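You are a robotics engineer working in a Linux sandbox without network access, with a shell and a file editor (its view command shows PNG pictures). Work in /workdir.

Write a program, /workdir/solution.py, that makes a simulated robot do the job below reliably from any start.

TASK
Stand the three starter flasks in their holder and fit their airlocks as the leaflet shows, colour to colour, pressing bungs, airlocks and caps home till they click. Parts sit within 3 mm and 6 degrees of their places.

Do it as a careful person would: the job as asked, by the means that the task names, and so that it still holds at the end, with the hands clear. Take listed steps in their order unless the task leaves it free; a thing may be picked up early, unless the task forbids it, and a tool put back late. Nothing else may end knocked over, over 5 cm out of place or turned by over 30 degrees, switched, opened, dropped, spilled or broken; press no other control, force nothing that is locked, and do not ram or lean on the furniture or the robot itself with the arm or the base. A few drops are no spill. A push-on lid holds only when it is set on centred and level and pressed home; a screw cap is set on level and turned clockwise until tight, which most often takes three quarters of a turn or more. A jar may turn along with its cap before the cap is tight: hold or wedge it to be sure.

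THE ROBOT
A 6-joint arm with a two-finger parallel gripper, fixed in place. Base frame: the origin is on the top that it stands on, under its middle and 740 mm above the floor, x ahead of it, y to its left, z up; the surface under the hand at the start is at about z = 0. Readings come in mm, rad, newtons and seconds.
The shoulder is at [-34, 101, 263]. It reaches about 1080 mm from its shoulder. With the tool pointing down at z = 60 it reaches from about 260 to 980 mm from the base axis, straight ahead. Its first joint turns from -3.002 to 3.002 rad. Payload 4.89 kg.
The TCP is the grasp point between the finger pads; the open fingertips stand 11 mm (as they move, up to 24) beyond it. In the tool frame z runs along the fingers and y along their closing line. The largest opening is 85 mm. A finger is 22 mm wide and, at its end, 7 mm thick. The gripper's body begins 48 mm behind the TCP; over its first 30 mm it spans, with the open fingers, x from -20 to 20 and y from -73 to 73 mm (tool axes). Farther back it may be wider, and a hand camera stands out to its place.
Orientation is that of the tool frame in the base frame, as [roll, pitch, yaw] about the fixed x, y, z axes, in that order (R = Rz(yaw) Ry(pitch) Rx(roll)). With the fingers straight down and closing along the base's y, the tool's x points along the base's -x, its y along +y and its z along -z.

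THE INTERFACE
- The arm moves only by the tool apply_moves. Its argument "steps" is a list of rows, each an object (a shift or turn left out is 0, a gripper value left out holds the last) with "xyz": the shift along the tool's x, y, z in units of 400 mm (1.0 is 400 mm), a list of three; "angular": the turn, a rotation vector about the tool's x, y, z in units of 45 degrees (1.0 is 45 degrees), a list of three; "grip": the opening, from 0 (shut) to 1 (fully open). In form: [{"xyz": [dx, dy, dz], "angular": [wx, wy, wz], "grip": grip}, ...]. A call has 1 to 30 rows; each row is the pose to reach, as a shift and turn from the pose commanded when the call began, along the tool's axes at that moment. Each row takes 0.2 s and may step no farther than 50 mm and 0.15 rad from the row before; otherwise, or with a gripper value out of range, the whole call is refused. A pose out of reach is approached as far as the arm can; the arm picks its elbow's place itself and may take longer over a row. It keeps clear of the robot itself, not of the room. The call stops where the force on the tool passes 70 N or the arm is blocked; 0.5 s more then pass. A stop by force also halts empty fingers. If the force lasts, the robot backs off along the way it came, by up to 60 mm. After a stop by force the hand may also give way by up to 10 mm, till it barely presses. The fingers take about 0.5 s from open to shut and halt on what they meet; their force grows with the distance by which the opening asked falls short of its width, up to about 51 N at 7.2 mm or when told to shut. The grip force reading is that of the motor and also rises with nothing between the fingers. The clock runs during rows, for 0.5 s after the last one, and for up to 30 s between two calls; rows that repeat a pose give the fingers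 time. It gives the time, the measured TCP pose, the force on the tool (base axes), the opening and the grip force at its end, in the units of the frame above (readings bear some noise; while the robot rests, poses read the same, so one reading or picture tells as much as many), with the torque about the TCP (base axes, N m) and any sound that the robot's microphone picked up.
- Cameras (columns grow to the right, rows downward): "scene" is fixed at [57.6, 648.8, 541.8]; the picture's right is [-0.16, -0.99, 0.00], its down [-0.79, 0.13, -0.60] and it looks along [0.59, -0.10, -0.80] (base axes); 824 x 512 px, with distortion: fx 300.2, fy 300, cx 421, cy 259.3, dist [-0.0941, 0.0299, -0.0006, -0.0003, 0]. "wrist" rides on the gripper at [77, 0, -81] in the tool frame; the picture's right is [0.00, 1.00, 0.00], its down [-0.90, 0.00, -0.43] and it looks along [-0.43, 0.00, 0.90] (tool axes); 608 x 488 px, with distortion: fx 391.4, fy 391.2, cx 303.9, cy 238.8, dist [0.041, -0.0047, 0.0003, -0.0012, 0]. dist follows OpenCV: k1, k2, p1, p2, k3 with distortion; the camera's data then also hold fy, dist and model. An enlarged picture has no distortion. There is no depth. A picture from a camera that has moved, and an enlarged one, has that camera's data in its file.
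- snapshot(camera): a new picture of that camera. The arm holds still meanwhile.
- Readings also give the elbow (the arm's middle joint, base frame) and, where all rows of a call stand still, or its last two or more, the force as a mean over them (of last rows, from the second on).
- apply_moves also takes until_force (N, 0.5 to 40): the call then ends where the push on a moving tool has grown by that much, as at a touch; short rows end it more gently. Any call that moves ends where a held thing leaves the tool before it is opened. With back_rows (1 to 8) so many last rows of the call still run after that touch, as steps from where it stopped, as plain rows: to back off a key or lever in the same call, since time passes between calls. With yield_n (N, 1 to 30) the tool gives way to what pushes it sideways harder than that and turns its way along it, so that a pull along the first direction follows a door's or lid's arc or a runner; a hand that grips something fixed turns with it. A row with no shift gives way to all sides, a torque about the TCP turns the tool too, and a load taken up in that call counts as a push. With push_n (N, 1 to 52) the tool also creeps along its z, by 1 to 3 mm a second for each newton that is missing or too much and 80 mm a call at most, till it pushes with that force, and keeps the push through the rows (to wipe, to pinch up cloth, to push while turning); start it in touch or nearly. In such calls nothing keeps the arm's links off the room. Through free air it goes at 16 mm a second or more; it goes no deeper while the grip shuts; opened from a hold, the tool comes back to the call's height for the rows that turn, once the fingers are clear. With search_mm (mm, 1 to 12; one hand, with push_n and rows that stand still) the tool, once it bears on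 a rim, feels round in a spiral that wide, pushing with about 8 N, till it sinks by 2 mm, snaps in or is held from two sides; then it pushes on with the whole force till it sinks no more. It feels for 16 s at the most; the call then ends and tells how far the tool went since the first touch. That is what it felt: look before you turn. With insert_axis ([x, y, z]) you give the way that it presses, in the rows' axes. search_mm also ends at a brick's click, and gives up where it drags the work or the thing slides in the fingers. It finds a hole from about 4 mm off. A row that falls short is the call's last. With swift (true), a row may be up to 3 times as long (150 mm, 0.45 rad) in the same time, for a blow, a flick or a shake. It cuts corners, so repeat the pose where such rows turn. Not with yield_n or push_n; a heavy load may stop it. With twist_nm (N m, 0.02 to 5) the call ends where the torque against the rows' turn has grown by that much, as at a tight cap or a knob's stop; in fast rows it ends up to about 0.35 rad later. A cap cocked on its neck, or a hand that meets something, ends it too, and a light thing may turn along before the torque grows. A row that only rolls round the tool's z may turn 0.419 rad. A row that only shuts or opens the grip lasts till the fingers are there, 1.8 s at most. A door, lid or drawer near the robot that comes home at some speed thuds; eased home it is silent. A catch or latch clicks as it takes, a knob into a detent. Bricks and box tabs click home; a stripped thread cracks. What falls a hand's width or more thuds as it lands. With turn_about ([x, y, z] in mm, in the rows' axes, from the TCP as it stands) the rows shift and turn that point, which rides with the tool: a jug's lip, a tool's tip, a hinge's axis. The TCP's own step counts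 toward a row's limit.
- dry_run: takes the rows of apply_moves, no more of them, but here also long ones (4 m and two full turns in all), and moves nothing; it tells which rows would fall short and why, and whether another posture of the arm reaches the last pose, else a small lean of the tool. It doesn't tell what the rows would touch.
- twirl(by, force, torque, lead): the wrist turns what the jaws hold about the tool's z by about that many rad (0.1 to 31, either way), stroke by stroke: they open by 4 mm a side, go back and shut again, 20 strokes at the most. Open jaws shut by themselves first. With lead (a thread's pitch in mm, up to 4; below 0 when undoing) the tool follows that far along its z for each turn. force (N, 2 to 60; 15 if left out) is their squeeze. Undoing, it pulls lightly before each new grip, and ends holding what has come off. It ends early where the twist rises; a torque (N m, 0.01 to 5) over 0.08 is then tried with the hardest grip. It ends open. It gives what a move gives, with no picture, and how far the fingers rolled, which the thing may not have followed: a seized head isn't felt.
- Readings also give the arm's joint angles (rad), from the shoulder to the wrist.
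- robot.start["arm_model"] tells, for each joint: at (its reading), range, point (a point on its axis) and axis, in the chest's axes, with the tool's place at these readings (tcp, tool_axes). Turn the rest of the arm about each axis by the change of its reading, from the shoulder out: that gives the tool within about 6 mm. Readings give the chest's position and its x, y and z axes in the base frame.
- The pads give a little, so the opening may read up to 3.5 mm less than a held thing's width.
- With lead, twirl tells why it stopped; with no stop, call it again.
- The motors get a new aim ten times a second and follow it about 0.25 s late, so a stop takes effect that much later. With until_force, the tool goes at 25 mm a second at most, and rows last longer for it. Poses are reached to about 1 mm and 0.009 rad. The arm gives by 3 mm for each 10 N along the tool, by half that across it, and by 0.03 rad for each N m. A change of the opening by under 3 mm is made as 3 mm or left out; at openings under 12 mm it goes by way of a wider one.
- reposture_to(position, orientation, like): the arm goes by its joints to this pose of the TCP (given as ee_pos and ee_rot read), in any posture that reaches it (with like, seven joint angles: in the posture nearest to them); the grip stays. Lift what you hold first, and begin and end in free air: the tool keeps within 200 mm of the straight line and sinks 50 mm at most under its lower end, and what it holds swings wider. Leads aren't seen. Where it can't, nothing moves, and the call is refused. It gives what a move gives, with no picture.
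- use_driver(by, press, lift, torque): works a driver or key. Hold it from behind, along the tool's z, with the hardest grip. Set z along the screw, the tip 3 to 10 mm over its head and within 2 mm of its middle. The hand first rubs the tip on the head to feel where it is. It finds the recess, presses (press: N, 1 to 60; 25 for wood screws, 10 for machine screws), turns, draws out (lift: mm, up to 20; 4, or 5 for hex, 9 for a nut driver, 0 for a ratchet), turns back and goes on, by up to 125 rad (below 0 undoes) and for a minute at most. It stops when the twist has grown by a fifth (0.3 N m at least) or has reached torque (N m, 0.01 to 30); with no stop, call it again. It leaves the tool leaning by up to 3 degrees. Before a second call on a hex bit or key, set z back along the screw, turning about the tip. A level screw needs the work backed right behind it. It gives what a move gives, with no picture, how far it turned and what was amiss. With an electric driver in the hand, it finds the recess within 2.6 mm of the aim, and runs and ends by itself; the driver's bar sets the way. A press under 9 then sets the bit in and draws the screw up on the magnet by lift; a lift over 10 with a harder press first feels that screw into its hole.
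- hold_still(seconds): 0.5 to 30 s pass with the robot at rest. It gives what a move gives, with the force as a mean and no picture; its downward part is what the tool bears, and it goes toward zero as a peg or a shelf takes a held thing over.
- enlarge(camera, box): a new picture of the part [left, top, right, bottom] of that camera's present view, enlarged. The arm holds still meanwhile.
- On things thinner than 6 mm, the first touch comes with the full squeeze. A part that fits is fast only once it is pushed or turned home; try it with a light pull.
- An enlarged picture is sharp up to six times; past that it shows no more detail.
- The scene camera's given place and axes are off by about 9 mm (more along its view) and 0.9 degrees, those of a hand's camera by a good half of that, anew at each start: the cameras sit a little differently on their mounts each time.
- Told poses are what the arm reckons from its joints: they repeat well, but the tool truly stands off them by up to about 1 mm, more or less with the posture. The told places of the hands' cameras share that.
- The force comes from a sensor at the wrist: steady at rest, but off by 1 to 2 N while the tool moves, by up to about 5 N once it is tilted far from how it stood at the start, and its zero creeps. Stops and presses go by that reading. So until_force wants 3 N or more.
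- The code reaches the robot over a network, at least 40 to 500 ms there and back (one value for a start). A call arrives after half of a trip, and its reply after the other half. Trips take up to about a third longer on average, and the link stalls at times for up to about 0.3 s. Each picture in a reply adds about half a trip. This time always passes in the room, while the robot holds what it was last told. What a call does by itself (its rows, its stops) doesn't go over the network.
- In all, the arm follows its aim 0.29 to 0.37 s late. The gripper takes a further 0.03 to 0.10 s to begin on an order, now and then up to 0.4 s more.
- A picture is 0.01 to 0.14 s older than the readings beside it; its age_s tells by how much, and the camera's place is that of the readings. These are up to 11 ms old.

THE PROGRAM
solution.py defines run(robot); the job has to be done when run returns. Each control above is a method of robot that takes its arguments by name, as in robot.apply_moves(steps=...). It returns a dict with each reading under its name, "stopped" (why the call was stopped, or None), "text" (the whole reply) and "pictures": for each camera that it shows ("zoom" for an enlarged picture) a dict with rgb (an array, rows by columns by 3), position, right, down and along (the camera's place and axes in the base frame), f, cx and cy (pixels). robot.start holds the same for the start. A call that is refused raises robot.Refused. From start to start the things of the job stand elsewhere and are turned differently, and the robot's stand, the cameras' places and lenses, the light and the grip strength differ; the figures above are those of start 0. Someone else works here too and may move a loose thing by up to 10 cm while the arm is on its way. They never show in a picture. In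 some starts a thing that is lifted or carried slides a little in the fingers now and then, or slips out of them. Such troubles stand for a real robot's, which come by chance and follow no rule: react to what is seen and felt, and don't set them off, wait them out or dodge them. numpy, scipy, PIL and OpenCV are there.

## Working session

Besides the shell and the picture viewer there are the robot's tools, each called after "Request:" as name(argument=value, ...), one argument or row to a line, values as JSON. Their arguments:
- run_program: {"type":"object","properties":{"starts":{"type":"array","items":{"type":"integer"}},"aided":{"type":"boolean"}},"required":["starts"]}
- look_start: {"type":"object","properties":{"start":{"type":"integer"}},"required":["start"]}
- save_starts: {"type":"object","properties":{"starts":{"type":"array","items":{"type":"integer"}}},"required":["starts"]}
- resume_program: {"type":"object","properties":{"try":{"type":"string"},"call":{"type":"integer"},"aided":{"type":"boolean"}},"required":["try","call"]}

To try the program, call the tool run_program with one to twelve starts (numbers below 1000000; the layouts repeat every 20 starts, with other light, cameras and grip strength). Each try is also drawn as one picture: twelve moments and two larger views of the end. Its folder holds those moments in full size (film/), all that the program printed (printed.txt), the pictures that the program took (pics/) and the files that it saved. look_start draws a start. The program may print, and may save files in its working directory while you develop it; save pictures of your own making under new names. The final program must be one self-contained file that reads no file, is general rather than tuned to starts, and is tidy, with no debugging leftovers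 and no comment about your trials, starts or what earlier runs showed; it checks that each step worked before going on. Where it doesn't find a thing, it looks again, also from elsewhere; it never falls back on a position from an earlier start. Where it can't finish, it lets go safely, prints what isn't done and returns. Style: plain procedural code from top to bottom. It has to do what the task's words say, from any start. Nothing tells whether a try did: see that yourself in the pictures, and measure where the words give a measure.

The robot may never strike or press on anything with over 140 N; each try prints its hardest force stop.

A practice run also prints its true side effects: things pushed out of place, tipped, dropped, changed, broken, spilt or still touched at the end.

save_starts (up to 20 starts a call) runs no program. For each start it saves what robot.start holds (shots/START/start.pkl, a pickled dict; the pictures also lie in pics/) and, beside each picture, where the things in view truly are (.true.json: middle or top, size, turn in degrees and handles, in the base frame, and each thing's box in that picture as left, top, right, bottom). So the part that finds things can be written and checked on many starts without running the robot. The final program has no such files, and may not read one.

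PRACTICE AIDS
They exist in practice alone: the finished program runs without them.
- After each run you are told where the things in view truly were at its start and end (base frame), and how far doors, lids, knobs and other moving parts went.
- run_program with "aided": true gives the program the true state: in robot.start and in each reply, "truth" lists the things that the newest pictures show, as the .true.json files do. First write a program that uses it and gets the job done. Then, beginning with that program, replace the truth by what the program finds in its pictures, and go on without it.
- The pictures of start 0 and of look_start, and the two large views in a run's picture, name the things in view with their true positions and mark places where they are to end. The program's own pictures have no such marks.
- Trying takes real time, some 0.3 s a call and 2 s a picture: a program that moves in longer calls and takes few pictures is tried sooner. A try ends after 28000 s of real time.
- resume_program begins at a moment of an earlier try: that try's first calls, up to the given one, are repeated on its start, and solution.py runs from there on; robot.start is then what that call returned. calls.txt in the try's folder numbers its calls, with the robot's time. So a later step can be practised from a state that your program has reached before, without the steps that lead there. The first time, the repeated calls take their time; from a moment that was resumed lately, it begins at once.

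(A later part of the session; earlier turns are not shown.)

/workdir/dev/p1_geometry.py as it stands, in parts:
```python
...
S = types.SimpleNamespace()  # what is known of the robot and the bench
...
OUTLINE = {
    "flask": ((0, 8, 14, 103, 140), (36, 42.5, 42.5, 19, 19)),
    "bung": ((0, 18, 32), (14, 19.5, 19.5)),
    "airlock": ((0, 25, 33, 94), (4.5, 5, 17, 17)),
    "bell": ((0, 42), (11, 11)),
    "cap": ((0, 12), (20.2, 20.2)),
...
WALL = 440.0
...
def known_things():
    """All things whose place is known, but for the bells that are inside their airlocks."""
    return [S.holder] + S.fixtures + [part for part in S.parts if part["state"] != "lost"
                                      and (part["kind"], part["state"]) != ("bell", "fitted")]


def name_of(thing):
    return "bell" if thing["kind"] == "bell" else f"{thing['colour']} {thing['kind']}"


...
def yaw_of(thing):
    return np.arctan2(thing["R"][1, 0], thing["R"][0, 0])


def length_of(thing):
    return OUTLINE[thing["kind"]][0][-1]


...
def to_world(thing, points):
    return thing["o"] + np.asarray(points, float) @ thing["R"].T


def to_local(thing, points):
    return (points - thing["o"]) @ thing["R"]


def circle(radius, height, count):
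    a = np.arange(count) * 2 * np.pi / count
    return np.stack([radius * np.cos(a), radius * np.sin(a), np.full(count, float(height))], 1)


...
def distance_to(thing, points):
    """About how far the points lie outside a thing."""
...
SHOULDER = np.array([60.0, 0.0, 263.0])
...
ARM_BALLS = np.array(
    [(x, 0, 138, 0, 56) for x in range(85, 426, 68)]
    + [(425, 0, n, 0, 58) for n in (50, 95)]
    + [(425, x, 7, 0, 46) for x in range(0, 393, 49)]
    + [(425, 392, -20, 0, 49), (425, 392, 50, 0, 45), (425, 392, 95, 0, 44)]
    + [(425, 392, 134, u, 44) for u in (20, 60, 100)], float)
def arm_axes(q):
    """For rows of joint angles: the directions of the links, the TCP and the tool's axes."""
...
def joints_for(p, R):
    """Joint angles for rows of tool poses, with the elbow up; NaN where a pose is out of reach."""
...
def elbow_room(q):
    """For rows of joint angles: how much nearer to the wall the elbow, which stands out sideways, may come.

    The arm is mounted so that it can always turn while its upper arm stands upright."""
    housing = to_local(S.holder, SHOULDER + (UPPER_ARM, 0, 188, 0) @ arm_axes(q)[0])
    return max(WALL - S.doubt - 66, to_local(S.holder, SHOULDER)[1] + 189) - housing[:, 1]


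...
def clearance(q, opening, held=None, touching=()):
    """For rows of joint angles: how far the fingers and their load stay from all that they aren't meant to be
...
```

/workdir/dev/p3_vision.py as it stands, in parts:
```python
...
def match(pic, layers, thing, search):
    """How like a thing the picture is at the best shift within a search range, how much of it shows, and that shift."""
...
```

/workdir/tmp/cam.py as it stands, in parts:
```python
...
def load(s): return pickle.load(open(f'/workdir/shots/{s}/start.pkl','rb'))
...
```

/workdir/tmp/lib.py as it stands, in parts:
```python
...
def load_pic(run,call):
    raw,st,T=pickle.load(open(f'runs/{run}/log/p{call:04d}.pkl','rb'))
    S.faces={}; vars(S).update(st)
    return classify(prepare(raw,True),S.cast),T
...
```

```bash
cd /workdir && awk '/== fit blue flask/{f=1} f{print; n++} n>90{exit}' runs/061_start69/full.txt | cut -c1-200
```

```text
== fit blue flask blue call 61 t 137.8 cpu 36
  plan blue flask: lean 53 lowest 113 cost 24+8 open 53 away [-55.4   7.3  42.1]
    62 t145.1 n20  p [1002.  -344.1  178.3] off [0.7 0.7 0.7] F [-2.7 -0.6  1. ] T [0.03, -0.09, 0.18] w 53.5  
  look 63: moved 0 [blue flask est [1067.6 -353.5   70. ] tilt 0.0 err [-1.4  0.5  0. ] true tilt 0 z [0.0, 140.0]]
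    64 t146.6 n2  p [1027.9 -347.9  157.4] off [0.4 1.1 0.4] F [-2.9 -0.5  0.4] T [-0.01, -0.18, 0.14] w 53.5  
    65 t148.8 n2 {'until_force': 8} p [1055.3 -352.5  135.3] off [0.6 0.5 0.2] F [-2.8 -0.4  0.3] T [0.01, -0.18, 0.15] w 53.5  
    66 t150.0 n1  p [1055.1 -352.6  135.2] off [0.4 0.4 0.1] F [-3.5 -0.9  0.7] T [0.01, -0.21, 0.17] w 35.7  
    67 t151.3 n3  p [1055.4 -352.3  180.8] off [ 0.7  0.7 -0.3] F [-2.9 -0.5 -2.6] T [0.01, -0.16, 0.17] w 35.7 h [1067.7 -354.4   45.6]  
    68 t157.2 n17  p [ 750.2 -268.7  187.7] off [0.8 0.3 0.5] F [-1.2  0.  -2.3] T [-0.08, -0.08, -0.11] w 35.7 h [ 753.6 -256.9   52.5]  
  load 69: shift [-1.3  0.1  0.9] turn [-0.1  0.   0.1] [blue flask est [ 754.2 -255.9  122. ] tilt 0.2 err [0.2 0.1 0. ] true tilt 0 z [52.0, 193.0]]
    70 t158.7 n2  p [ 748.7 -270.3  162.4] off [ 0.9 -0.2  0.3] F [-0.7  0.2 -2.2] T [-0.12, -0.05, -0.07] w 35.7 h [ 751.7 -256.1   27.8]  
    71 t160.0 n2 {'until_force': 8} p [ 749.1 -270.3  151.1] off [ 0.9 -0.1 -0.3] F [-1.1  0.1 -2.1] T [-0.11, -0.07, -0.09] w 35.7 h [ 752.5 -257.2   16.4]  
    72 t161.0 n1  p [ 748.9 -269.6  156.7] off [ 0.7  0.7 -0.3] F [-0.8 -0.2 -2.1] T [-0.1, -0.02, -0.07] w 35.7 h [ 752.6 -255.5   22.1]  
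    73 t164.1 n12  p [ 746.8 -269.5  141.9] off [ 0.7 -0.   5.9] F [-5.8  3.5 15.6] T [0.03, 0.01, -0.21] w 35.7 h [ 752.5 -255.8    7.3]  
    74 t167.1 n11  p [ 747.9 -270.4  142.6] off [ 0.4 -0.3  6.6] F [-4.1  4.8 12.1] T [-0.02, 0.07, -1.04] w 35.7 h [ 751.7 -255.6    8.1]  
    75 t170.1 n11  p [ 749.2 -270.5  144.6] off [ 0.3 -0.   8.6] F [-6.6  4.9 19.2] T [0.0, 0.29, -0.43] w 36.0 h [ 751.9 -256.2   10. ]  
    76 t173.1 n11  p [ 751.3 -271.6  146.3] off [ 0.9 -0.8 10.3] F [-8.1  3.2 19.4] T [0.09, 0.35, -0.11] w 35.7 h [ 752.2 -256.8   11.7]  
    77 t176.2 n12  p [ 748.  -269.4  147.9] off [ 1.1  0.5 11.9] F [-3.4  6.2 25.6] T [0.36, 0.18, 0.13] w 35.7 h [ 752.8 -254.6   13.4]  
    78 t179.2 n11  p [ 747.2 -269.4  148.5] off [ 1.1  0.1 12.5] F [-4.6  7.4 28.3] T [0.17, 0.25, 0.06] w 35.3 h [ 752.6 -255.6   13.9]  
  settled 78 height 7.9
    79 t180.2 n1  p [ 746.7 -269.5  148.5] off [2.3 0.6 5. ] F [ 1.   4.1 13.2] T [0.24, 0.18, 0.26] w 35.3 h [ 752.5 -255.6   13.9]  
  RECOVER blue flask 79 [ 746.7 -269.5  148.5] 35.3
    80 t181.5 n3  p [ 744.6 -269.6  189.4] off [ 0.2  0.5 -0.1] F [-1.   0.1 -2.4] T [-0.07, -0.06, -0.09] w 35.3 h [ 750.2 -256.6   54.7]  
  plan red bung: lean 12 lowest 22 cost 3+2 open 56 away [  1.9 -14.4  68.5]
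  plan yellow cap: lean 12 lowest 1.5 cost 3+10 open 59 away [ -7.3 -12.6  68.5]
  plan yellow airlock: lean 75 lowest 52 cost 0+2 open 51.5 away [  5.9 -18.5  67.3]
  plan bell: lean 12 lowest 33 cost 3+2 open 39.5 away [-11.5   8.9  68.5]
== fit blue flask blue call 80 t 181.5 cpu 40
    81 t183.9 n1  p [ 747.4 -269.6  186.3] off [ 0.1  0.2 -0.4] F [-1.5  0.4 -2.2] T [-0.11, -0.08, -0.14] w 35.3 h [ 752.6 -256.7   51.6]  
  load 82: shift [1.4 0.2 3.2] turn [ -0.  -11.1   0. ] [blue flask est [ 757.4 -246.   118.7] tilt 10.9 err [ 5.4 14.  12.7] true tilt 2 z [34.0, 178.0]]
    83 t186.0 n4  p [ 750.5 -269.8  192.7] off [ 1.1 -0.2  0.2] F [-0.6  0.4 -2.3] T [-0.06, -0.07, -0.04] w 35.3 h [ 753.9 -257.    52.2]  
  load 84: shift [ 0.  -0.1  0.1] turn [ 0.  0. -0.] [blue flask est [ 754.1 -258.   121.2] tilt 0.2 err [ 4.1 17.  10.2] true tilt 9 z [33.0, 190.0]]
    85 t187.6 n2  p [ 748.6 -268.4  171.6] off [0.5 0.3 3.3] F [-2.4  1.5  6.3] T [0.03, -0.05, -0.03] w 35.3 h [ 752.3 -255.4   31.1]  
    86 t188.7 n2 {'until_force': 8} p [ 749.2 -269.1  171.7] off [0. 0. 0.] F [-1.4  1.   0.5] T [0.08, 0.0, -0.04] w 35.3 h [ 752.3 -255.5   31.2]  stopped in row 2: the force on the tool changed by 
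  RECOVER blue flask 86 [ 749.2 -269.1  171.7] 35.3
    87 t190.0 n3  p [ 749.5 -269.5  216.6] off [ 0.3 -0.4 -1.1] F [-1.1  0.  -2.6] T [0.03, -0.12, -0.09] w 35.3 h [ 752.7 -256.2   76.1]  
  plan red bung: lean 12 lowest 22 cost 3+2 open 56 away [  3.8 -14.1  68.5]
  plan yellow cap: lean 12 lowest 1.5 cost 3+10 open 59 away [ -7.3 -12.6  68.5]
  plan yellow airlock: lean 75 lowest 52 cost 0+2 open 51.5 away [ 12.8 -13.   67.6]
  plan bell: lean 12 lowest 33 cost 3+2 open 39.5 away [-11.5   8.9  68.5]
== fit blue flask blue call 87 t 190.0 cpu 42
    88 t192.4 n1  p [ 748.9 -270.3  192.4] off [-0.4 -0.6 -0.1] F [-0.6  0.1 -2.6] T [0.01, -0.07, -0.03] w 35.3 h [ 751.5 -258.3   51.8]  
  load 89: shift [ 0.1 -0.  -0.2] turn [ 0.  0. -0.] [blue flask est [ 752.4 -259.   121.3] tilt 0.5 err [ 4.4 17.  10.3] true tilt 10 z [32.0, 191.0]]
    90 t193.9 n2  p [ 749.4 -269.2  171.8] off [-0.  -1.1  3.6] F [-2.7  2.7  7. ] T [0.14, -0.03, -0.01] w 34.6 h [ 753.3 -255.3   31.5]  
    91 t195.1 n2 {'until_force': 8} p [ 749.9 -268.4  171.9] off [0. 0. 0.] F [-0.7  1.8  0.6] T [0.1, -0.18, -0.03] w 34.6 h [ 752.9 -255.3   31.5]  stopped in row 2: the force on the tool changed by
  RECOVER blue flask 91 [ 749.9 -268.4  171.9] 34.6
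    92 t196.5 n3  p [ 749.8 -268.9  217.5] off [-0.1 -0.5 -0.4] F [-0.8  0.4 -2.6] T [-0.01, -0.09, -0.08] w 34.6 h [ 752.4 -256.7   77. ]  
  plan red bung: lean 12 lowest 22 cost 3+2 open 56 away [  3.8 -14.1  68.5]
  plan yellow cap: lean 12 lowest 1.5 cost 3+10 open 59 away [ -7.3 -12.6  68.5]
  plan yellow airlock: lean 75 lowest 52 cost 0+2 open 51.5 away [ 12.8 -13.   67.6]
  plan bell: lean 12 lowest 33 cost 3+2 open 39.5 away [-11.5   8.9  68.5]
== aside blue flask blue call 92 t 196.5 cpu 44
    93 t200.1 n7  p [ 582.2 -189.6  186.2] off [-0.3  0.1 -0.3] F [ 0.6 -0.3 -2.3] T [0.01, 0.04, 0.06] w 34.6 h [ 580.1 -178.    45.6]  
  load 94: shift [-0.  -0.  -0.3] turn [ 0.  0. -0.] [blue flask est [ 581.3 -178.5  114.9] tilt 0.7 err [-1.7 17.5  9.9] true tilt 10 z [25.0, 184.0]]
    95 t201.6 n2  p [ 581.7 -189.4  155.5] off [-0.2 -0.7  2.1] F [-0.4  0.4  5.3] T [0.18, 0.12, 0.06] w 34.6 h [ 578.8 -176.2   15.3]  
    96 t202.7 n2 {'until_force': 4} p [ 581.9 -189.4  155.5] off [0. 0. 0.] F [ 0.7  0.  -2.7] T [0.04, 0.05, 0.07] w 34.6 h [ 579.  -176.2   15.3]  stopped in row 1: the force on the tool changed by 
    97 t203.9 n1  p [ 582.  -189.5  155.6] off [ 0.1 -0.1  0.1] F [0.3 0.1 0.3] T [-0.02, 0.0, 0.04] w 53.2  
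    98 t205.6 n5  p [ 587.1 -235.9  207.7] off [-0.8 -0.   0.2] F [ 0.3  0.1 -0.2] T [0.03, 0.02, 0.03] w 53.2  
  look 99: moved 99 [blue flask est [ 582.  -211.8   70. ] tilt 0.0 err [ 1.  -0.8 -0. ] true tilt 0 z [0.0, 140.0]]
  done [blue flask est [ 582.  -211.8   70. ] tilt 0.0 err [ 1.  -0.8 -0. ] true tilt 0 z [0.0, 140.0]]
  plan red bung: lean 12 lowest 22 cost 3+2 open 56 away [ -0.  -14.6  68.5]
  plan yellow cap: lean 12 lowest 1.5 cost 3+10 open 59 away [ -7.3 -12.6  68.5]
  plan yellow airlock: lean 75 lowest 52 cost 0+2 open 51.5 away [  5.9 -18.5  67.3]
  plan bell: lean 12 lowest 33 cost 3+2 open 39.5 away [-10.3  10.3  68.5]
  plan blue flask: lean -0 lowest 113 cost 0+6 open 53 away [-0. -0. 70.]
  plan blue flask: lean -0 lowest 113 cost 0+6 open 53 away [-0. -0. 70.]
== aside blue flask blue call 99 t 205.6 cpu 46
  plan blue flask: lean -0 lowest 113 cost 0+6 open 53 away [-0. -0. 70.]
    100 t210.2 n7  p [ 581.4 -211.8  206.4] off [-0.6  0.   0.6] F [ 0.3 -0.8  0. ] T [0.1, 0.05, -0.01] w 53.2  
  look 101: moved 0 [blue flask est [ 581.9 -211.2   70. ] tilt 0.0 err [ 0.9 -0.2 -0. ] true tilt 0 z [0.0, 140.0]]
    102 t211.6 n2  p [ 581.  -211.1  170.8] off [-1.  -0.1 -0. ] F [-0.1 -0.5  0. ] T [0.06, -0.02, 0.01] w 53.2  
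    103 t213.8 n2 {'until_force': 8} p [ 582.  -210.8  135.5] off [-1.   0.4 -0.3] F [ 0.1 -0.4  0.2] T [0.07, 0.01, 0.01] w 53.2  
    104 t216.0 n1  p [ 582.  -210.7  135.7] off [-1.   0.5 -0.1] F [0.5 0.  0.2] T [0.04, 0.04, 0.02] w 34.6  
    105 t217.3 n3  p [ 582.4 -211.   182.2] off [0. 0. 0.] F [ 0.4 -0.6 -0.2] T [0.08, 0.05, 0.01] w 0.0 h [ 582.7 -211.3   46.5]  stopped in row 3: the held thing left the tool; the commande
  RECOVER blue flask 105 [ 582.4 -211.   182.2] 0.0
    106 t218.7 n3  p [ 582.3 -211.2  222. ] off [-0.1 -0.2 -0.2] F [ 0.7 -0.4 -0.2] T [0.06, 0.09, -0.01] w 0.0  
  plan red bung: lean 12 lowest 22 cost 3+2 open 56 away [ -0.  -14.6  68.5]
  plan yellow cap: lean 12 lowest 1.5 cost 3+10 open 59 away [ -7.3 -12.6  68.5]
  plan yellow airlock: lean 75 lowest 52 cost 0+2 open 51.5 away [ 12.8 -13.   67.6]
  plan bell: lean 12 lowest 33 cost 3+2 open 39.5 away [-10.3  10.3  68.5]
  SEARCH blue flask 106
    107 t221.4 n3  p [ 570.3 -190.9  300.3] off [-0.3 -0.1 -0.2] F [-0.1 -0.4 -0.3] T [0.03, -0.02, 0.02] w 0.0  
    109 t224.2 n9  p [ 534.9 -294.7  222.4] off [ 0.4 -0.2 -0. ] F [-0.6 -0.1  0.2] T [0.0, -0.05, -0.01] w 0.0  
  plan red bung: lean 12 lowest 22 cost 3+2 open 56 away [ -7.3 -12.6  68.5]
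  plan yellow cap: lean 12 lowest 1.5 cost 3+10 open 59 away [ -7.3 -12.6  68.5]
  plan yellow airlock: lean 75 lowest 52 cost 0+2 open 51.5 away [  5.9 -18.5  67.3]
  plan bell: lean 12 lowest 33 cost 3+2 open 39.5 away [-10.3  10.3  68.5]
  plan blue flask: lean -0 lowest 113 cost 0+6 open 53 away [-0. -0. 70.]
== fit blue flask blue call 110 t 224.2 cpu 50
  plan blue flask: lean -0 lowest 113 cost 0+6 open 53 away [-0. -0. 70.]
    111 t228.3 n3  p [ 582.7 -210.9  206.1] off [-0.1  0.7  0.3] F [-0.4 -0.6 -0.6] T [0.08, -0.06, -0.01] w 52.8  
```

```bash
cd /workdir; awk '/== fit red bung/{f=1} f{print; n++} n>24{exit}' runs/061_start72/full.txt | cut -c1-230 | tail -16; echo; awk '/== fit red bung/{f=1} f{print; n++} n>24{exit}' runs/061_start76/full.txt | cut -c1-230 | tail -16;  grep -v '^    ' runs/061_start76/full.txt | grep -E 'done.*red' | cut -c1-200
```

```text
  load 125: shift [ 0.1 -0.1 -1.4] turn [-0.  -0.1 -0. ] [red bung est [ 255.6 -233.2  189.2] tilt 0.8 err [-0.4 -0.2  0.2] true tilt 1 z [172.0, 205.0]] [red flask est [ 257.2 -232.3   76.4] tilt 0.5 err [ 0.2 -0.3  0.4] true til
    126 t216.1 n2  p [ 257.2 -232.7  197. ] off [-0.3  0.7 -0. ] F [ 0.3 -0.2  0.4] T [0.03, 0.04, 0.02] w 35.5 h [ 256.9 -231.9  151.9]  
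    127 t218.7 n4 {'until_force': 5} p [ 257.3 -233.7  172.6] off [0. 0. 0.] F [-0.1  0.6  1. ] T [0.02, -0.04, 0.01] w 37.6 h [ 256.7 -232.8  127.5]  stopped in row 4: the force on the tool changed by as much a
    128 t219.6 n1  p [ 257.3 -233.9  172.5] off [ 0.1 -0.4  2.8] F [-0.9  2.2  9.3] T [0.04, -0.03, 0.0] w 37.6 h [ 256.7 -233.   127.4]  
    129 t220.6 n1  p [ 257.4 -234.2  172.5] off [ 0.4 -1.2  5.4] F [-1.   3.9 15.9] T [0.07, 0.03, 0.0] w 37.6 h [ 256.8 -233.3  127.4]  
    130 t221.5 n1  p [ 257.3 -233.5  172.3] off [ 0.5 -1.3  8.3] F [ 0.2  3.7 22.4] T [0.03, 0.03, 0.0] w 37.6 h [ 256.7 -232.8  127.2]  
    131 t222.5 n1  p [ 257.4 -233.5  172.1] off [ 0.6 -2.1 11.7] F [-2.1  3.3 33.5] T [0.09, 0.06, 0.0] w 37.6 h [ 256.8 -232.9  127. ]  
    132 t223.4 n1  p [ 257.3 -232.8  170.8] off [ 0.9 -2.2 12.7] F [ 0.2  4.3 37.1] T [0.16, -0.04, -0.01] w 37.6 h [ 256.7 -232.1  125.7] snap 
    133 t224.4 n1  p [ 256.2 -229.9  171.1] off [-0.2 -0.2 -1.3] F [-0.4 -2.8 -1.4] T [-0.21, 0.12, -0.02] w 37.6 h [ 255.5 -229.4  126. ]  
    134 t225.5 n1  p [ 256.3 -229.9  172.4] off [-0.1 -0.2 -0. ] F [0.  0.  0.6] T [0.01, 0.0, 0.0] w 56.3  
    135 t227.3 n5  p [ 255.7 -230.5  242.2] off [-0.  -0.4 -0.2] F [ 0.  -0.1  0.4] T [0.03, 0.0, 0.0] w 56.3  
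  done clicked [red bung est [ 255.  -229.9  142.4] tilt 0.6 err [0.  0.1 0.4] true tilt 0 z [126.0, 158.0]]
  plan blue airlock: lean -90 lowest 52 cost 0+1 open 51.5 away [-0.3 -1.2 70. ]
== fit blue airlock blue call 136 t 227.3 cpu 35
  plan blue airlock: lean -90 lowest 52 cost 0+1 open 51.5 away [-0.3 -1.2 70. ]
    137 t233.2 n20  p [ 345.8 -716.6   99.3] off [ 1.7  0.2 -1.6] F [-0.1  0.1  0.2] T [-0.01, -0.01, 0.0] w 51.5  

  load 124: shift [-0.1  0.1 -0.8] turn [ 0.  -0.2 -0. ] [red bung est [192.9 431.  188.9] tilt 0.4 err [-0.1 -1.   0.9] true tilt 0 z [172.0, 204.0]] [red flask est [193.9 431.5  76.1] tilt 0.1 err [-0.1 -0.5  0.1] true tilt 0 z 
    125 t220.1 n2  p [193.9 431.7 196.2] off [-0.4  0.  -0. ] F [-1.  0.  0.] T [0.01, -0.14, 0.0] w 37.5 h [193.7 432.1 151.1]  
    126 t222.6 n4 {'until_force': 5} p [193.9 431.3 172.6] off [0. 0. 0.] F [-0.7  0.2  1.2] T [0.02, -0.13, -0.01] w 37.5 h [194.1 431.3 127.5]  stopped in row 4: the force on the tool changed by as much a
    127 t223.5 n1  p [194.  431.5 172.5] off [0.  0.2 2.5] F [-1.5 -1.2  8.1] T [0.05, -0.06, 0.01] w 37.5 h [194.1 431.6 127.4]  
    128 t224.5 n1  p [194.  431.8 172.4] off [0.1 0.7 5.4] F [-2.9 -3.  13.8] T [0.01, -0.05, 0.0] w 37.5 h [194.1 431.9 127.3]  
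    129 t225.5 n1  p [194.1 431.7 172.3] off [0.6 1.2 9.1] F [-4.1 -3.2 23.6] T [0.0, 0.01, 0.0] w 37.5 h [194.3 431.9 127.2]  
    130 t226.4 n1  p [193.9 431.7 172.3] off [ 1.   1.9 12. ] F [-2.7 -2.2 30.6] T [-0.02, -0.01, 0.0] w 37.5 h [194.2 432.  127.2]  
    131 t227.4 n1  p [193.5 431.1 171.1] off [ 0.9  1.7 14.1] F [-4.2 -4.5 36.5] T [-0.08, -0.01, 0.01] w 37.5 h [193.8 431.4 126. ] snap 
    132 t228.4 n1  p [192.8 429.4 171.5] off [0.9 0.9 0.3] F [0.6 2.8 0.2] T [0.23, -0.13, -0.04] w 37.5 h [193.1 429.8 126.4]  
    133 t229.5 n1  p [191.8 428.4 170.6] off [-0.1 -0.1 -0.6] F [-0.3  0.7  0.2] T [-0.08, -0.04, 0.0] w 56.8  
    134 t231.3 n5  p [191.7 428.4 241.2] off [-0.  -0.1 -0. ] F [-0.6  0.  -0.1] T [0.0, -0.1, -0.01] w 56.8  
  done clicked [red bung est [194.2 431.  142.1] tilt 0.1 err [ 0.2 -1.   0.1] true tilt 0 z [126.0, 158.0]]
  plan blue airlock: lean -90 lowest 38 cost 8+15 open 51.5 away [ 11.4 -15.3  67.4]
== fit blue airlock blue call 135 t 231.3 cpu 32
  plan blue airlock: lean -90 lowest 38 cost 8+15 open 51.5 away [ 11.4 -15.3  67.4]
    136 t237.9 n21  p [252.  790.1  98.6] off [0.3 0.1 0.8] F [-0.8  0.   0. ] T [0.0, -0.11, -0.03] w 51.5  
  done NO CLICK [red flask est [193.8 431.4  76.1] tilt 0.2 err [-0.2 -0.6  0.1] true tilt 0 z [6.0, 146.0]]
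  done clicked [red bung est [194.2 431.  142.1] tilt 0.1 err [ 0.2 -1.   0.1] true tilt 0 z [126.0, 158.0]]
  done clicked [red airlock est [196.4 432.9 177. ] tilt 0.2 err [ 1.4 -0.1 -0. ] true tilt 0 z [130.0, 224.0]]
  done clicked [red cap est [195.  432.5 221.2] tilt 0.1 err [-0.  -0.5  0.2] true tilt 0 z [215.0, 227.0]]
```

```bash
cd /workdir && cat > tmp/t56.py <<'EOF'
import glob,re,sys,collections
for pat in sys.argv[1:]:
  for run in sorted(glob.glob(f'runs/{pat}_*')):
    cur=None
    for l in open(run+'/full.txt'):
        m=re.match(r'== (\w+) (?:\w+ )?(flask|bung|airlock|bell|cap) (\w+) call',l)
        if m: cur=m.group(3) if m.group(2)=='flask' else None; H=[]; lean=None
        m=re.match(r'  plan \w+ flask: lean (-?\d+)',l)
        if m and cur and not H: lean=m.group(1)
        m=re.match(r'    \d+ t[\d.]+ n1[0-4]  p .* F \[(.*?)\].* h \[(.*?)\]',l)
        if m and cur and float(m.group(2).split()[2])<20: H.append((float(m.group(2).split()[2]),round(float(m.group(1).split()[2]))))
        if cur and l.startswith('  done'): print(run[5:],cur,'lean',lean,H,l[l.index('true'):].strip())
EOF
python tmp/t56.py 061 | sort -k2,2 -s
```

```text
061_start60 blue lean -0 [(9.1, 16), (9.5, 16), (6.9, 12), (6.9, 11), (6.8, 12)] true tilt 0 z [6.0, 146.0]]
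061_start63 blue lean 30 [(6.9, 13), (6.6, 13), (8.4, 17), (9.3, 18), (6.7, 13)] true tilt 0 z [6.0, 146.0]]
061_start64 blue lean 15 [(6.8, 8), (6.6, 9), (6.6, 9), (9.1, 16), (6.5, 9)] true tilt 0 z [6.0, 146.0]]
061_start66 blue lean -90 [] true tilt 0 z [0.0, 140.0]]
061_start66 blue lean -0 [] true tilt 0 z [0.0, 140.0]]
061_start66 blue lean -0 [(6.4, 11), (6.3, 11), (6.6, 8), (8.9, 15), (6.5, 11)] true tilt 0 z [6.0, 146.0]]
061_start67 blue lean -0 [(8.5, 17), (6.2, 9), (6.0, 10), (6.0, 9), (5.9, 10)] true tilt 0 z [6.0, 146.0]]
061_start69 blue lean None [] true tilt 0 z [0.0, 140.0]]
061_start69 blue lean -0 [(8.1, 11), (5.9, 6), (10.3, 16), (5.8, 5), (8.1, 11), (5.5, 6)] true tilt 0 z [6.0, 146.0]]
061_start71 blue lean -0 [(6.5, 10), (7.0, 11), (9.1, 16), (6.3, 8), (6.3, 9)] true tilt 0 z [6.0, 146.0]]
061_start72 blue lean 15 [(6.6, 13), (9.2, 18), (6.4, 14), (6.3, 13), (6.3, 14)] true tilt 0 z [6.0, 146.0]]
061_start74 blue lean -30 [(7.6, 16), (5.2, 8), (5.1, 9), (7.2, 13), (5.1, 8)] true tilt 0 z [6.0, 146.0]]
061_start76 blue lean -0 [(6.4, 8), (6.4, 8), (6.4, 7), (8.4, 13), (6.2, 9)] true tilt 0 z [6.0, 146.0]]
061_start77 blue lean -30 [(8.7, 17), (9.2, 19), (6.5, 14), (6.4, 13), (6.5, 14)] true tilt 0 z [6.0, 146.0]]
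061_start60 red lean -0 [(6.6, 14), (6.6, 14), (6.5, 14), (6.4, 14), (6.5, 14)] true tilt 0 z [6.0, 146.0]]
061_start62 red lean -15 [(6.1, 14), (6.3, 14), (6.1, 13), (6.1, 13), (6.1, 14)] true tilt 0 z [6.0, 146.0]]
061_start63 red lean -0 [(6.4, 11), (6.4, 10), (6.5, 11), (6.5, 13), (6.5, 10)] true tilt 0 z [6.0, 146.0]]
061_start64 red lean 30 [(6.6, 6), (6.8, 7), (6.9, 7), (6.6, 6), (6.3, 7)] true tilt 0 z [6.0, 146.0]]
061_start66 red lean -0 [] true tilt 0 z [0.0, 140.0]]
061_start66 red lean -0 [(5.8, 10), (5.8, 11), (5.8, 10), (5.8, 12), (5.7, 10)] true tilt 0 z [6.0, 146.0]]
061_start67 red lean -0 [(5.8, 12), (5.9, 12), (5.7, 11), (5.7, 12), (5.8, 12)] true tilt 0 z [6.0, 146.0]]
061_start69 red lean -15 [(6.4, 6), (6.5, 6), (6.5, 6), (6.4, 6), (6.4, 6)] true tilt 0 z [6.0, 146.0]]
061_start71 red lean -0 [(6.1, 8), (6.1, 10), (6.1, 9), (6.0, 11), (6.0, 10)] true tilt 0 z [6.0, 146.0]]
061_start72 red lean -15 [(6.1, 14), (5.9, 12), (5.8, 12), (5.8, 13), (5.8, 14)] true tilt 0 z [6.0, 146.0]]
061_start74 red lean -0 [(5.9, 11), (5.8, 9), (5.7, 11), (5.7, 11), (5.7, 11)] true tilt 0 z [6.0, 146.0]]
061_start76 red lean -0 [(6.4, 14), (6.2, 15), (6.2, 8), (6.3, 14), (6.3, 14)] true tilt 0 z [6.0, 146.0]]
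061_start77 red lean -0 [(6.4, 11), (6.4, 11), (6.4, 11), (6.3, 10), (6.3, 11)] true tilt 0 z [6.0, 146.0]]
061_start60 yellow lean 30 [(9.9, 13), (10.7, 15), (9.7, 13), (9.5, 12), (9.5, 12)] true tilt 5 z [5.0, 152.0]]
061_start62 yellow lean -0 [(9.4, 14), (9.3, 14), (9.4, 14), (10.4, 16), (9.3, 14)] true tilt 5 z [4.0, 153.0]]
061_start63 yellow lean -0 [(10.3, 16), (9.9, 14), (9.5, 13), (9.6, 13), (9.6, 12)] true tilt 5 z [5.0, 153.0]]
061_start64 yellow lean -0 [(9.4, 9), (10.4, 10), (9.7, 9), (9.5, 9), (9.2, 8)] true tilt 5 z [4.0, 153.0]]
061_start66 yellow lean 15 [(9.5, 10), (9.1, 12), (9.3, 13), (10.3, 14), (9.1, 13)] true tilt 4 z [4.0, 153.0]]
061_start67 yellow lean -15 [(11.1, 16), (10.0, 12), (9.7, 13), (9.9, 12), (9.6, 13)] true tilt 5 z [5.0, 152.0]]
061_start69 yellow lean 30 [(10.3, 9), (9.8, 10), (11.1, 10), (11.0, 11), (10.0, 9)] true tilt 5 z [4.0, 153.0]]
061_start71 yellow lean 15 [(9.8, 12), (10.9, 16), (9.7, 13), (9.2, 10), (9.2, 10)] true tilt 4 z [4.0, 153.0]]
061_start72 yellow lean -0 [(9.5, 17), (9.6, 18), (10.2, 17), (9.3, 14), (9.2, 14)] true tilt 5 z [5.0, 152.0]]
061_start74 yellow lean -0 [(9.2, 13), (10.6, 14), (9.3, 12), (9.1, 11), (9.1, 12)] true tilt 4 z [5.0, 152.0]]
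061_start76 yellow lean -0 [(9.4, 12), (9.5, 11), (10.4, 14), (9.5, 12), (9.2, 11)] true tilt 5 z [4.0, 153.0]]
061_start77 yellow lean 15 [(9.4, 8), (9.3, 8), (10.2, 9), (9.7, 10), (9.1, 5)] true tilt 5 z [5.0, 152.0]]
```

```bash
cd /workdir && grep -n -B12 -A6 'LEANT 157' runs/061_start77/full.txt | cut -c1-230; cat tmp/t8.py; ls tmp/*.py | tr '\n' ' '
```

```text
174-    148 t251.2 n1  p [131.1 655.3 200.7] off [-1.5  1.6  8.4] F [-0.7  2.5 22.2] T [-0.41, -0.52, -0.27] w 33.9 h [143.1 648.4 131.3]  
175-    149 t252.0 n1  p [131.1 655.1 199.7] off [-1.9  1.7 10.4] F [-2.4 -0.6 31.8] T [-0.42, -0.42, -0.35] w 33.9 h [142.9 648.2 130.3] snap 
176-    150 t252.8 n1  p [131.1 655.  199.7] off [-0.   1.3  3.4] F [ 1.8  3.6 11.5] T [-0.26, -0.34, -0.3] w 33.9 h [142.8 648.2 130.3]  
177-    151 t254.7 n1  p [131.1 654.9 199.7] off [-0.   1.2  3.4] F [-0.2  2.8 -1.6] T [-0.24, -0.2, -0.35] w 51.6  
178-    152 t256.3 n5  p [ 71.3 688.  214.8] off [-1.3  0.5  0.1] F [ 0.   2.1 -2.3] T [-0.26, -0.31, -0.27] w 51.6  
179-  done clicked [blue airlock est [141.2 648.8 176.1] tilt 0.0 err [-1.8  0.8 -0.9] true tilt 0 z [130.0, 224.0]]
180-  plan yellow airlock: lean -105 lowest 44 cost 20+86 open 42.5 away [ 12.8 -21.9  65.2]
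181-== fit yellow airlock yellow call 153 t 256.3 cpu 41
182-  plan yellow airlock: lean -105 lowest 44 cost 20+86 open 42.5 away [ 12.8 -21.9  65.2]
183-    154 t261.9 n16  p [-36.9 693.1  96. ] off [-1.2 -0.1  0.8] F [ 0.4  0.5 -0.1] T [-0.06, 0.1, 0.05] w 42.9  
184-  look 155: moved 0 [yellow airlock est [-41.2 717.   17. ] tilt 90.0 err [-0.2 -0.   0. ] true tilt 90 z [0.0, 34.0]]
185-    156 t263.1 n2  p [-42.7 704.9  62.3] off [-2.  -0.   0.1] F [-0.9 -0.4  0.2] T [0.05, -0.1, -0.02] w 42.9  
186:  LEANT 157 ['the forearm leant on something, up to 12 N']
187-    157 t265.1 n2 {'until_force': 8} p [-47.6 715.7  32. ] off [-1.3  0.3  2.1] F [ 0.1  0.5 -0.6] T [-0.01, 0.06, 0.03] w 42.9  
188-  LEANT 158 ['the forearm leant on something, up to 19 N']
189-    158 t266.7 n1  p [-47.8 715.6  32.5] off [-1.5  0.2  2.6] F [-1.3 -0.4  4.4] T [-0.06, 0.0, 0.04] w 33.1  
190-    159 t267.9 n3  p [-47.6 715.6  76.6] off [-1.3  0.2  0.7] F [-0.2  0.7 -1.8] T [0.0, 0.04, 0.03] w 33.1 h [  4.5 705.   61.5]  
191-    160 t274.5 n27  p [147.4 549.7 232. ] off [-0.3  0.4 -0.4] F [-0.2 -0.7  4.1] T [-0.07, -0.56, 0.04] w 33.1 h [134.7 548.7 178.2]  
192-  load 161: shift [ 0.  -0.  -0.1] turn [-0.   0.3  0.1] [yellow airlock est [132.7 551.1 223.3] tilt 4.4 err [ 0.7  0.1 -1.7] true tilt 4 z [177.0, 274.0]] [yellow bung est [137.  546.5 144.7] tilt 4.5 err [-0.  -0.5  0.7] tr
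exec(open('/workdir/tmp/lib.py').read())
ims=[]
for c in map(int,sys.argv[2:]):
    pic,T=load_pic(sys.argv[1],c); ims.append(overlay(pic))
mont(ims,3)
tmp/b1.py tmp/b2.py tmp/b3.py tmp/b4.py tmp/b5.py tmp/b6.py tmp/b7.py tmp/ba.py tmp/cam.py tmp/cmp.py tmp/col.py tmp/ed.py tmp/lib.py tmp/mont.py tmp/plate.py tmp/prof.py tmp/rect.py tmp/room.py tmp/seg.py tmp/shape.py tmp/t1.py tmp/t10.py tmp/t11.py tmp/t12.py tmp/t13.py tmp/t14.py tmp/t2.py tmp/t20.py tmp/t21.py tmp/t22.py tmp/t23.py tmp/t24.py tmp/t25.py tmp/t26.py tmp/t3.py tmp/t30.py tmp/t31.py tmp/t32.py tmp/t33.py tmp/t34.py tmp/t35.py tmp/t36.py tmp/t37.py tmp/t38.py tmp/t39.py tmp/t4.py tmp/t40.py tmp/t41.py tmp/t42.py tmp/t5.py tmp/t50.py tmp/t51.py tmp/t52.py tmp/t53.py tmp/t54.py tmp/t55.py tmp/t56.py tmp/t6.py tmp/t7.py tmp/t8.py tmp/t9.py tmp/tr.py tmp/w.py tmp/x_flasks.py tmp/x_h33.py tmp/x_nudge.py tmp/x_press.py tmp/x_press2.py tmp/x_probe.py tmp/x_scan.py tmp/x_scan2.py tmp/x_tuck.py tmp/x_yellow.py 
```

View /workdir/runs/061_start77/film.png

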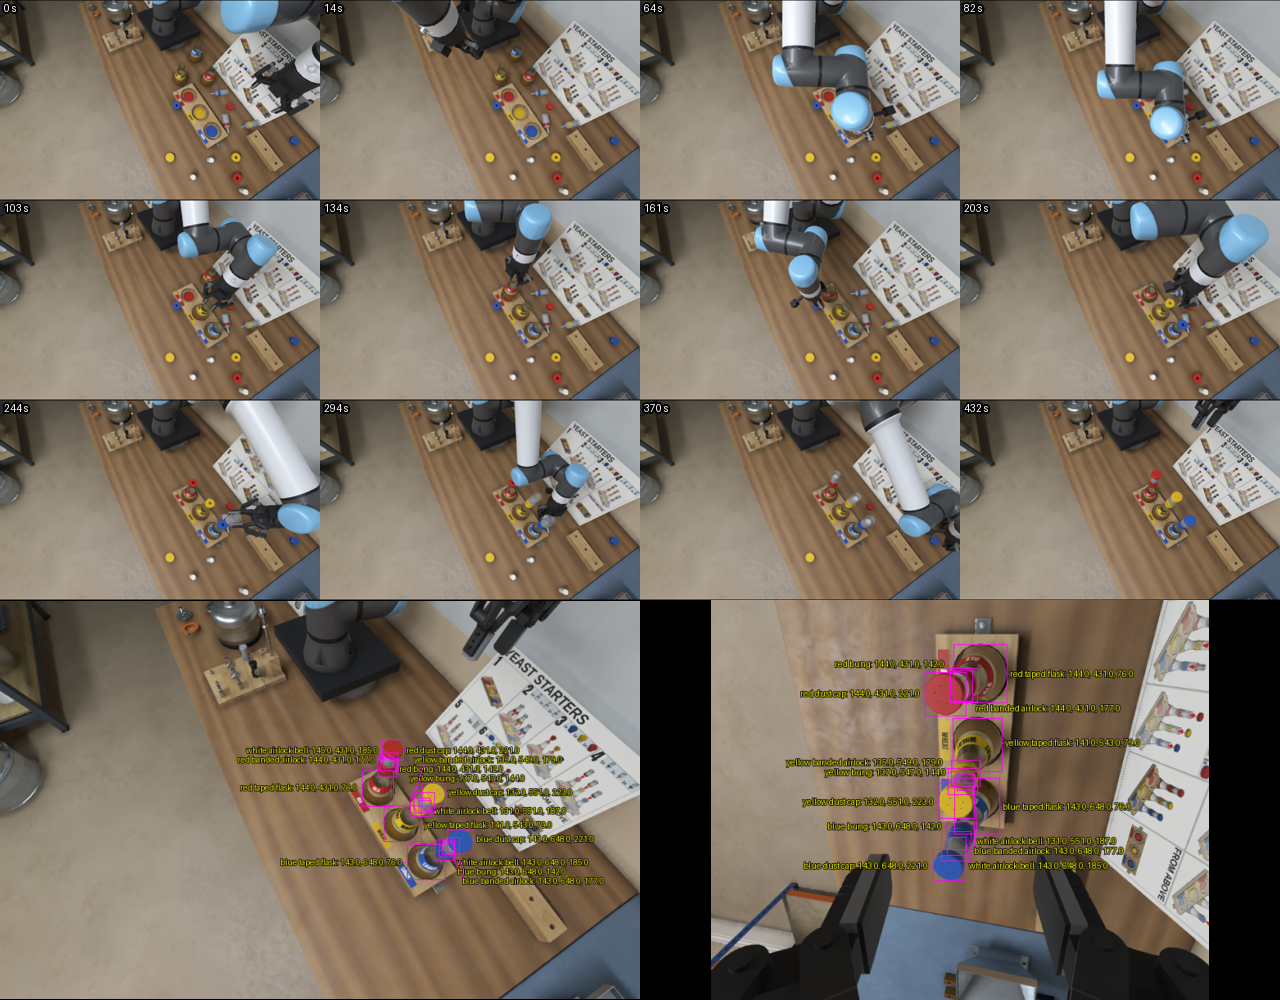

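```bash
cd /workdir && cat > tmp/t57.py <<'EOF'
exec(open('/workdir/tmp/lib.py').read())
pic,T=load_pic('061_start77',155)
for p in (np.array([-47.6,715.7,32.]),):
    q=joints_for(p,S.R)[None]; print('q',q)
    links,_,R=arm_axes(q)
    pts=(SHOULDER + ARM_BALLS[:, :4] @ links)[0]
    for th in known_things():
        d=distance_to(th,pts)-ARM_BALLS[:,4]
        if d.min()<40: print(th['kind'],th['colour'],d.min().round(1),ARM_BALLS[d.argmin()],to_local(th,pts[d.argmin()]), np.sort(d)[:4])
    print('wall',(WALL-to_local(S.holder,pts)[:,1]-ARM_BALLS[:,4]).min(),elbow_room(q))
    print(clearance(q,42))
L=S.fixtures[0]; print(L['kind'],L['o'],np.degrees(yaw_of(L)),to_world(L,(0,148.5*np.sin(.47),148.5*np.cos(.47))))
print([t for t in T if 'leaflet' in t['name']])
import glob
for run in sorted(glob.glob('runs/061_*')):
    cs=sorted(glob.glob(run+'/log/c*.pkl')); vars(S).update(pickle.load(open(cs[0],'rb')))
    tt=None
    for f in sorted(glob.glob(run+'/log/p*.pkl'))[:12]:
        for t in pickle.load(open(f,'rb'))[2]:
            if 'leaflet' in t['name']: tt=t
    L=S.fixtures[0]
    if tt: print(run,to_local(L,np.array(tt['centre'])),np.degrees(yaw_of(L)).round(1),tt['yaw'],tt.get('size'),tt['foot_top_z'],tt['tilt'])
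EOF
python tmp/t57.py
```

```text
q [[1.46 0.83 1.72 2.84 1.35 1.72]]
flask yellow 28.9 [425. 392. -20.   0.  49.] [-23.08  -7.66 217.73] [28.91 33.88 48.43 77.33]
bung yellow 16.9 [425. 392. -20.   0.  49.] [-23.08  -7.66  97.73] [16.91 21.91 37.82 65.71]
wall 170.80972248350895 [139.31]
(array([1.2]), array([14.61]))
leaflet [-95.59 539.47   0.  ] 90.02120968699768 [-162.84  539.45  132.4 ]
[]
runs/061_start60 [ -2.6   96.18 133.  ] 93.5 93.0 [420.0, 193.0, 265.0] [0.0, 265.0] 0
runs/061_start62 [  1.09  93.81 133.  ] -1.0 -1.0 [420.0, 193.0, 265.0] [0.0, 265.0] 0
runs/061_start63 [ -1.33  95.41 133.  ] 90.1 90.0 [420.0, 193.0, 265.0] [0.0, 265.0] 0
runs/061_start64 [ -0.34  96.66 133.  ] 179.7 180.0 [420.0, 193.0, 265.0] [0.0, 265.0] 0
runs/061_start66 [  0.08  95.35 133.  ] 90.3 90.0 [420.0, 193.0, 265.0] [0.0, 265.0] 0
runs/061_start67 [  0.12  96.24 133.  ] 89.6 90.0 [420.0, 193.0, 265.0] [0.0, 265.0] 0
runs/061_start69 [  0.44  95.76 133.  ] 179.5 180.0 [420.0, 193.0, 265.0] [0.0, 265.0] 0
runs/061_start71 [  0.19  94.5  133.  ] 88.0 88.0 [420.0, 193.0, 265.0] [0.0, 265.0] 0
runs/061_start72 [ -0.73  92.75 133.  ] -88.2 -88.0 [420.0, 193.0, 265.0] [0.0, 265.0] 0
runs/061_start74 [ -0.06  96.27 133.  ] 94.7 95.0 [420.0, 193.0, 265.0] [0.0, 265.0] 0
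runs/061_start76 [  0.11  94.9  133.  ] 91.6 92.0 [420.0, 193.0, 265.0] [0.0, 265.0] 0
runs/061_start77 [  0.57  95.41 133.  ] 90.0 90.0 [420.0, 193.0, 265.0] [0.0, 265.0] 0
```

```bash
cd /workdir && cat > tmp/t58.py <<'EOF'
exec(open('/workdir/tmp/lib.py').read())
def rep(run,call,p):
    pic,T=load_pic(run,call)
    q=joints_for(np.array(p),S.R)[None]; print(run,'q',q)
    links,_,R=arm_axes(q); up,fore,side,wr=links[0]
    W=SHOULDER+425*up+392*fore; perp=np.cross(side,fore)
    print('W',W,'fore',fore,'side',side,'perp',perp,'wrist',wr)
    for th in S.parts:
        if th['state']=='fitted' and th['kind']!='flask':
            P=to_world(th,circle(OUTLINE[th['kind']][1][-1],length_of(th),8))-W
            print(name_of(th),np.c_[P@fore,P@side,P@perp,P@wr].round().tolist())
rep('061_start77',155,[-47.6,715.7,32.])
EOF
python tmp/t58.py; sed -n 155,160p runs/061_start77/calls.txt | cut -c1-400; grep -B8 -A3 LEANT runs/0[45]*/full.txt | grep -E 'LEANT' | cut -c1-150 | head -20
```

```text
061_start77 q [[1.46 0.83 1.72 2.84 1.35 1.72]]
W [120.12 530.3  227.87] fore [ 0.06  0.56 -0.83] side [-0.99  0.11  0.  ] perp [-0.09 -0.82 -0.56] wrist [0.11 0.95 0.3 ]
red bung [[14.0, -33.0, 103.0, -94.0], [10.0, -20.0, 109.0, -101.0], [2.0, -16.0, 121.0, -115.0], [-5.0, -23.0, 131.0, -127.0], [-8.0, -37.0, 135.0, -131.0], [-4.0, -50.0, 129.0, -124.0], [4.0, -54.0, 117.0, -110.0], [12.0, -47.0, 106.0, -98.0]]
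yellow bung [[78.0, -12.0, 7.0, 16.0], [74.0, 1.0, 13.0, 9.0], [66.0, 5.0, 25.0, -4.0], [57.0, -2.0, 35.0, -16.0], [54.0, -16.0, 38.0, -20.0], [58.0, -29.0, 32.0, -13.0], [66.0, -33.0, 20.0, 1.0], [75.0, -26.0, 10.0, 13.0]]
blue bung [[137.0, -5.0, -75.0, 112.0], [133.0, 8.0, -69.0, 105.0], [125.0, 12.0, -57.0, 92.0], [118.0, 5.0, -47.0, 79.0], [115.0, -10.0, -43.0, 75.0], [119.0, -23.0, -49.0, 82.0], [127.0, -27.0, -61.0, 96.0], [135.0, -20.0, -72.0, 108.0]]
blue airlock [[81.0, -6.0, -110.0, 130.0], [78.0, 6.0, -105.0, 123.0], [71.0, 9.0, -95.0, 112.0], [64.0, 3.0, -86.0, 101.0], [62.0, -10.0, -83.0, 97.0], [66.0, -21.0, -88.0, 103.0], [73.0, -24.0, -98.0, 115.0], [79.0, -18.0, -107.0, 126.0]]
155 261.9 s snapshot
156 263.1 s apply_moves
157 265.1 s apply_moves
158 266.7 s apply_moves
159 267.9 s apply_moves
160 274.5 s apply_moves
runs/051_start53/full.txt:  LEANT 179 ['the forearm leant on something, up to 34 N']
runs/051_start53/full.txt:  LEANT 180 ['the forearm leant on something, up to 33 N']
runs/051_start53/full.txt:  LEANT 181 ['the forearm leant on something, up to 27 N']
```

```bash
cd /workdir && grep -B7 -A8 'LEANT 179' runs/051_start53/full.txt | cut -c1-170; cat > tmp/t58.py <<'EOF'
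exec(open('/workdir/tmp/lib.py').read())
def rep(run,call,p):
    pic,T=load_pic(run,call)
    q=joints_for(np.array(p),S.R)[None]; print(run,'q',q)
    links,_,R=arm_axes(q); up,fore,side,wr=links[0]
    W=SHOULDER+425*up+392*fore; perp=np.cross(side,fore)
    print('W',W,'fore',fore,'side',side,'perp',perp,'wrist',wr)
    for th in S.parts:
        if th['state']=='fitted' and th['kind']!='flask':
            P=to_world(th,circle(OUTLINE[th['kind']][1][-1],length_of(th),8))-W
            if np.linalg.norm(P,axis=1).min()<130: print(name_of(th),np.c_[P@fore,P@side,P@perp].round().tolist())
rep(sys.argv[1],int(sys.argv[2]),list(map(float,sys.argv[3:6])))
EOF
```

```text
  done clicked [yellow airlock est [ 498.2 -185.8  178.8] tilt 4.8 err [-0.8 -0.8 -0.2] true tilt 5 z [131.0, 228.0]]
  plan red airlock: lean -90 lowest 38 cost 8+38 open 51.5 away [-0.6  0.4 70. ]
== fit red airlock red call 174 t 296.5 cpu 44
  plan red airlock: lean -90 lowest 38 cost 8+38 open 51.5 away [-0.6  0.4 70. ]
    176 t308.2 n39  p [656.5 -42.5 101.7] off [-1.3  0.5  0.8] F [ 0.3 -0.5  0.4] T [0.08, 0.05, 0.01] w 51.6  
  look 177: moved 1.1 [red airlock est [657.  -46.1  17. ] tilt 90.0 err [-1.  -1.1  0. ] true tilt 90 z [0.0, 34.0]]
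    178 t309.7 n3  p [658.4 -44.   65. ] off [-1.2  0.2  0.1] F [-0.1 -0.3  1.5] T [0.04, -0.02, 0.0] w 51.6  
  LEANT 179 ['the forearm leant on something, up to 34 N']
    179 t311.8 n2 {'until_force': 8} p [661.3 -44.8  35.6] off [ 2.  -0.2  4.8] F [ 0.  -0.1  0.6] T [0.0, 0.01, 0.0] w 51.6  
  LEANT 180 ['the forearm leant on something, up to 33 N']
    180 t313.5 n1  p [660.8 -44.1  35.5] off [1.5 0.5 4.7] F [ 1.1 -0.3  2.5] T [0.02, -0.02, 0.01] w 34.4  
  LEANT 181 ['the forearm leant on something, up to 27 N']
    181 t314.9 n3  p [658.3 -44.5  77.6] off [-1.   0.1  0.8] F [ 0.  -0.3 -0.7] T [0.05, 0.0, -0.03] w 34.4 h [628.4 -85.6  59.1]  
    182 t321.5 n26  p [ 389.  -211.   227.1] off [-0.6 -0.3 -0.2] F [-0.7  2.1  2.4] T [-0.29, -0.22, 0.06] w 34.4 h [ 380.4 -194.5  176.3]  
  load 183: shift [ 1.6 -0.1 -0.4] turn [-0.   0.2 -0.2] [red airlock est [ 381.  -196.1  223.5] tilt 0.4 err [-0.  -1.1 -1.5] true tilt 0 z [178.0, 272.0]] [red bung est
    184 t322.7 n1  p [ 390.5 -211.9  214. ] off [-0.8 -0.4  0. ] F [-1.   2.4  2.5] T [-0.29, -0.27, 0.03] w 34.4 h [ 382.  -195.5  164.8]  
```

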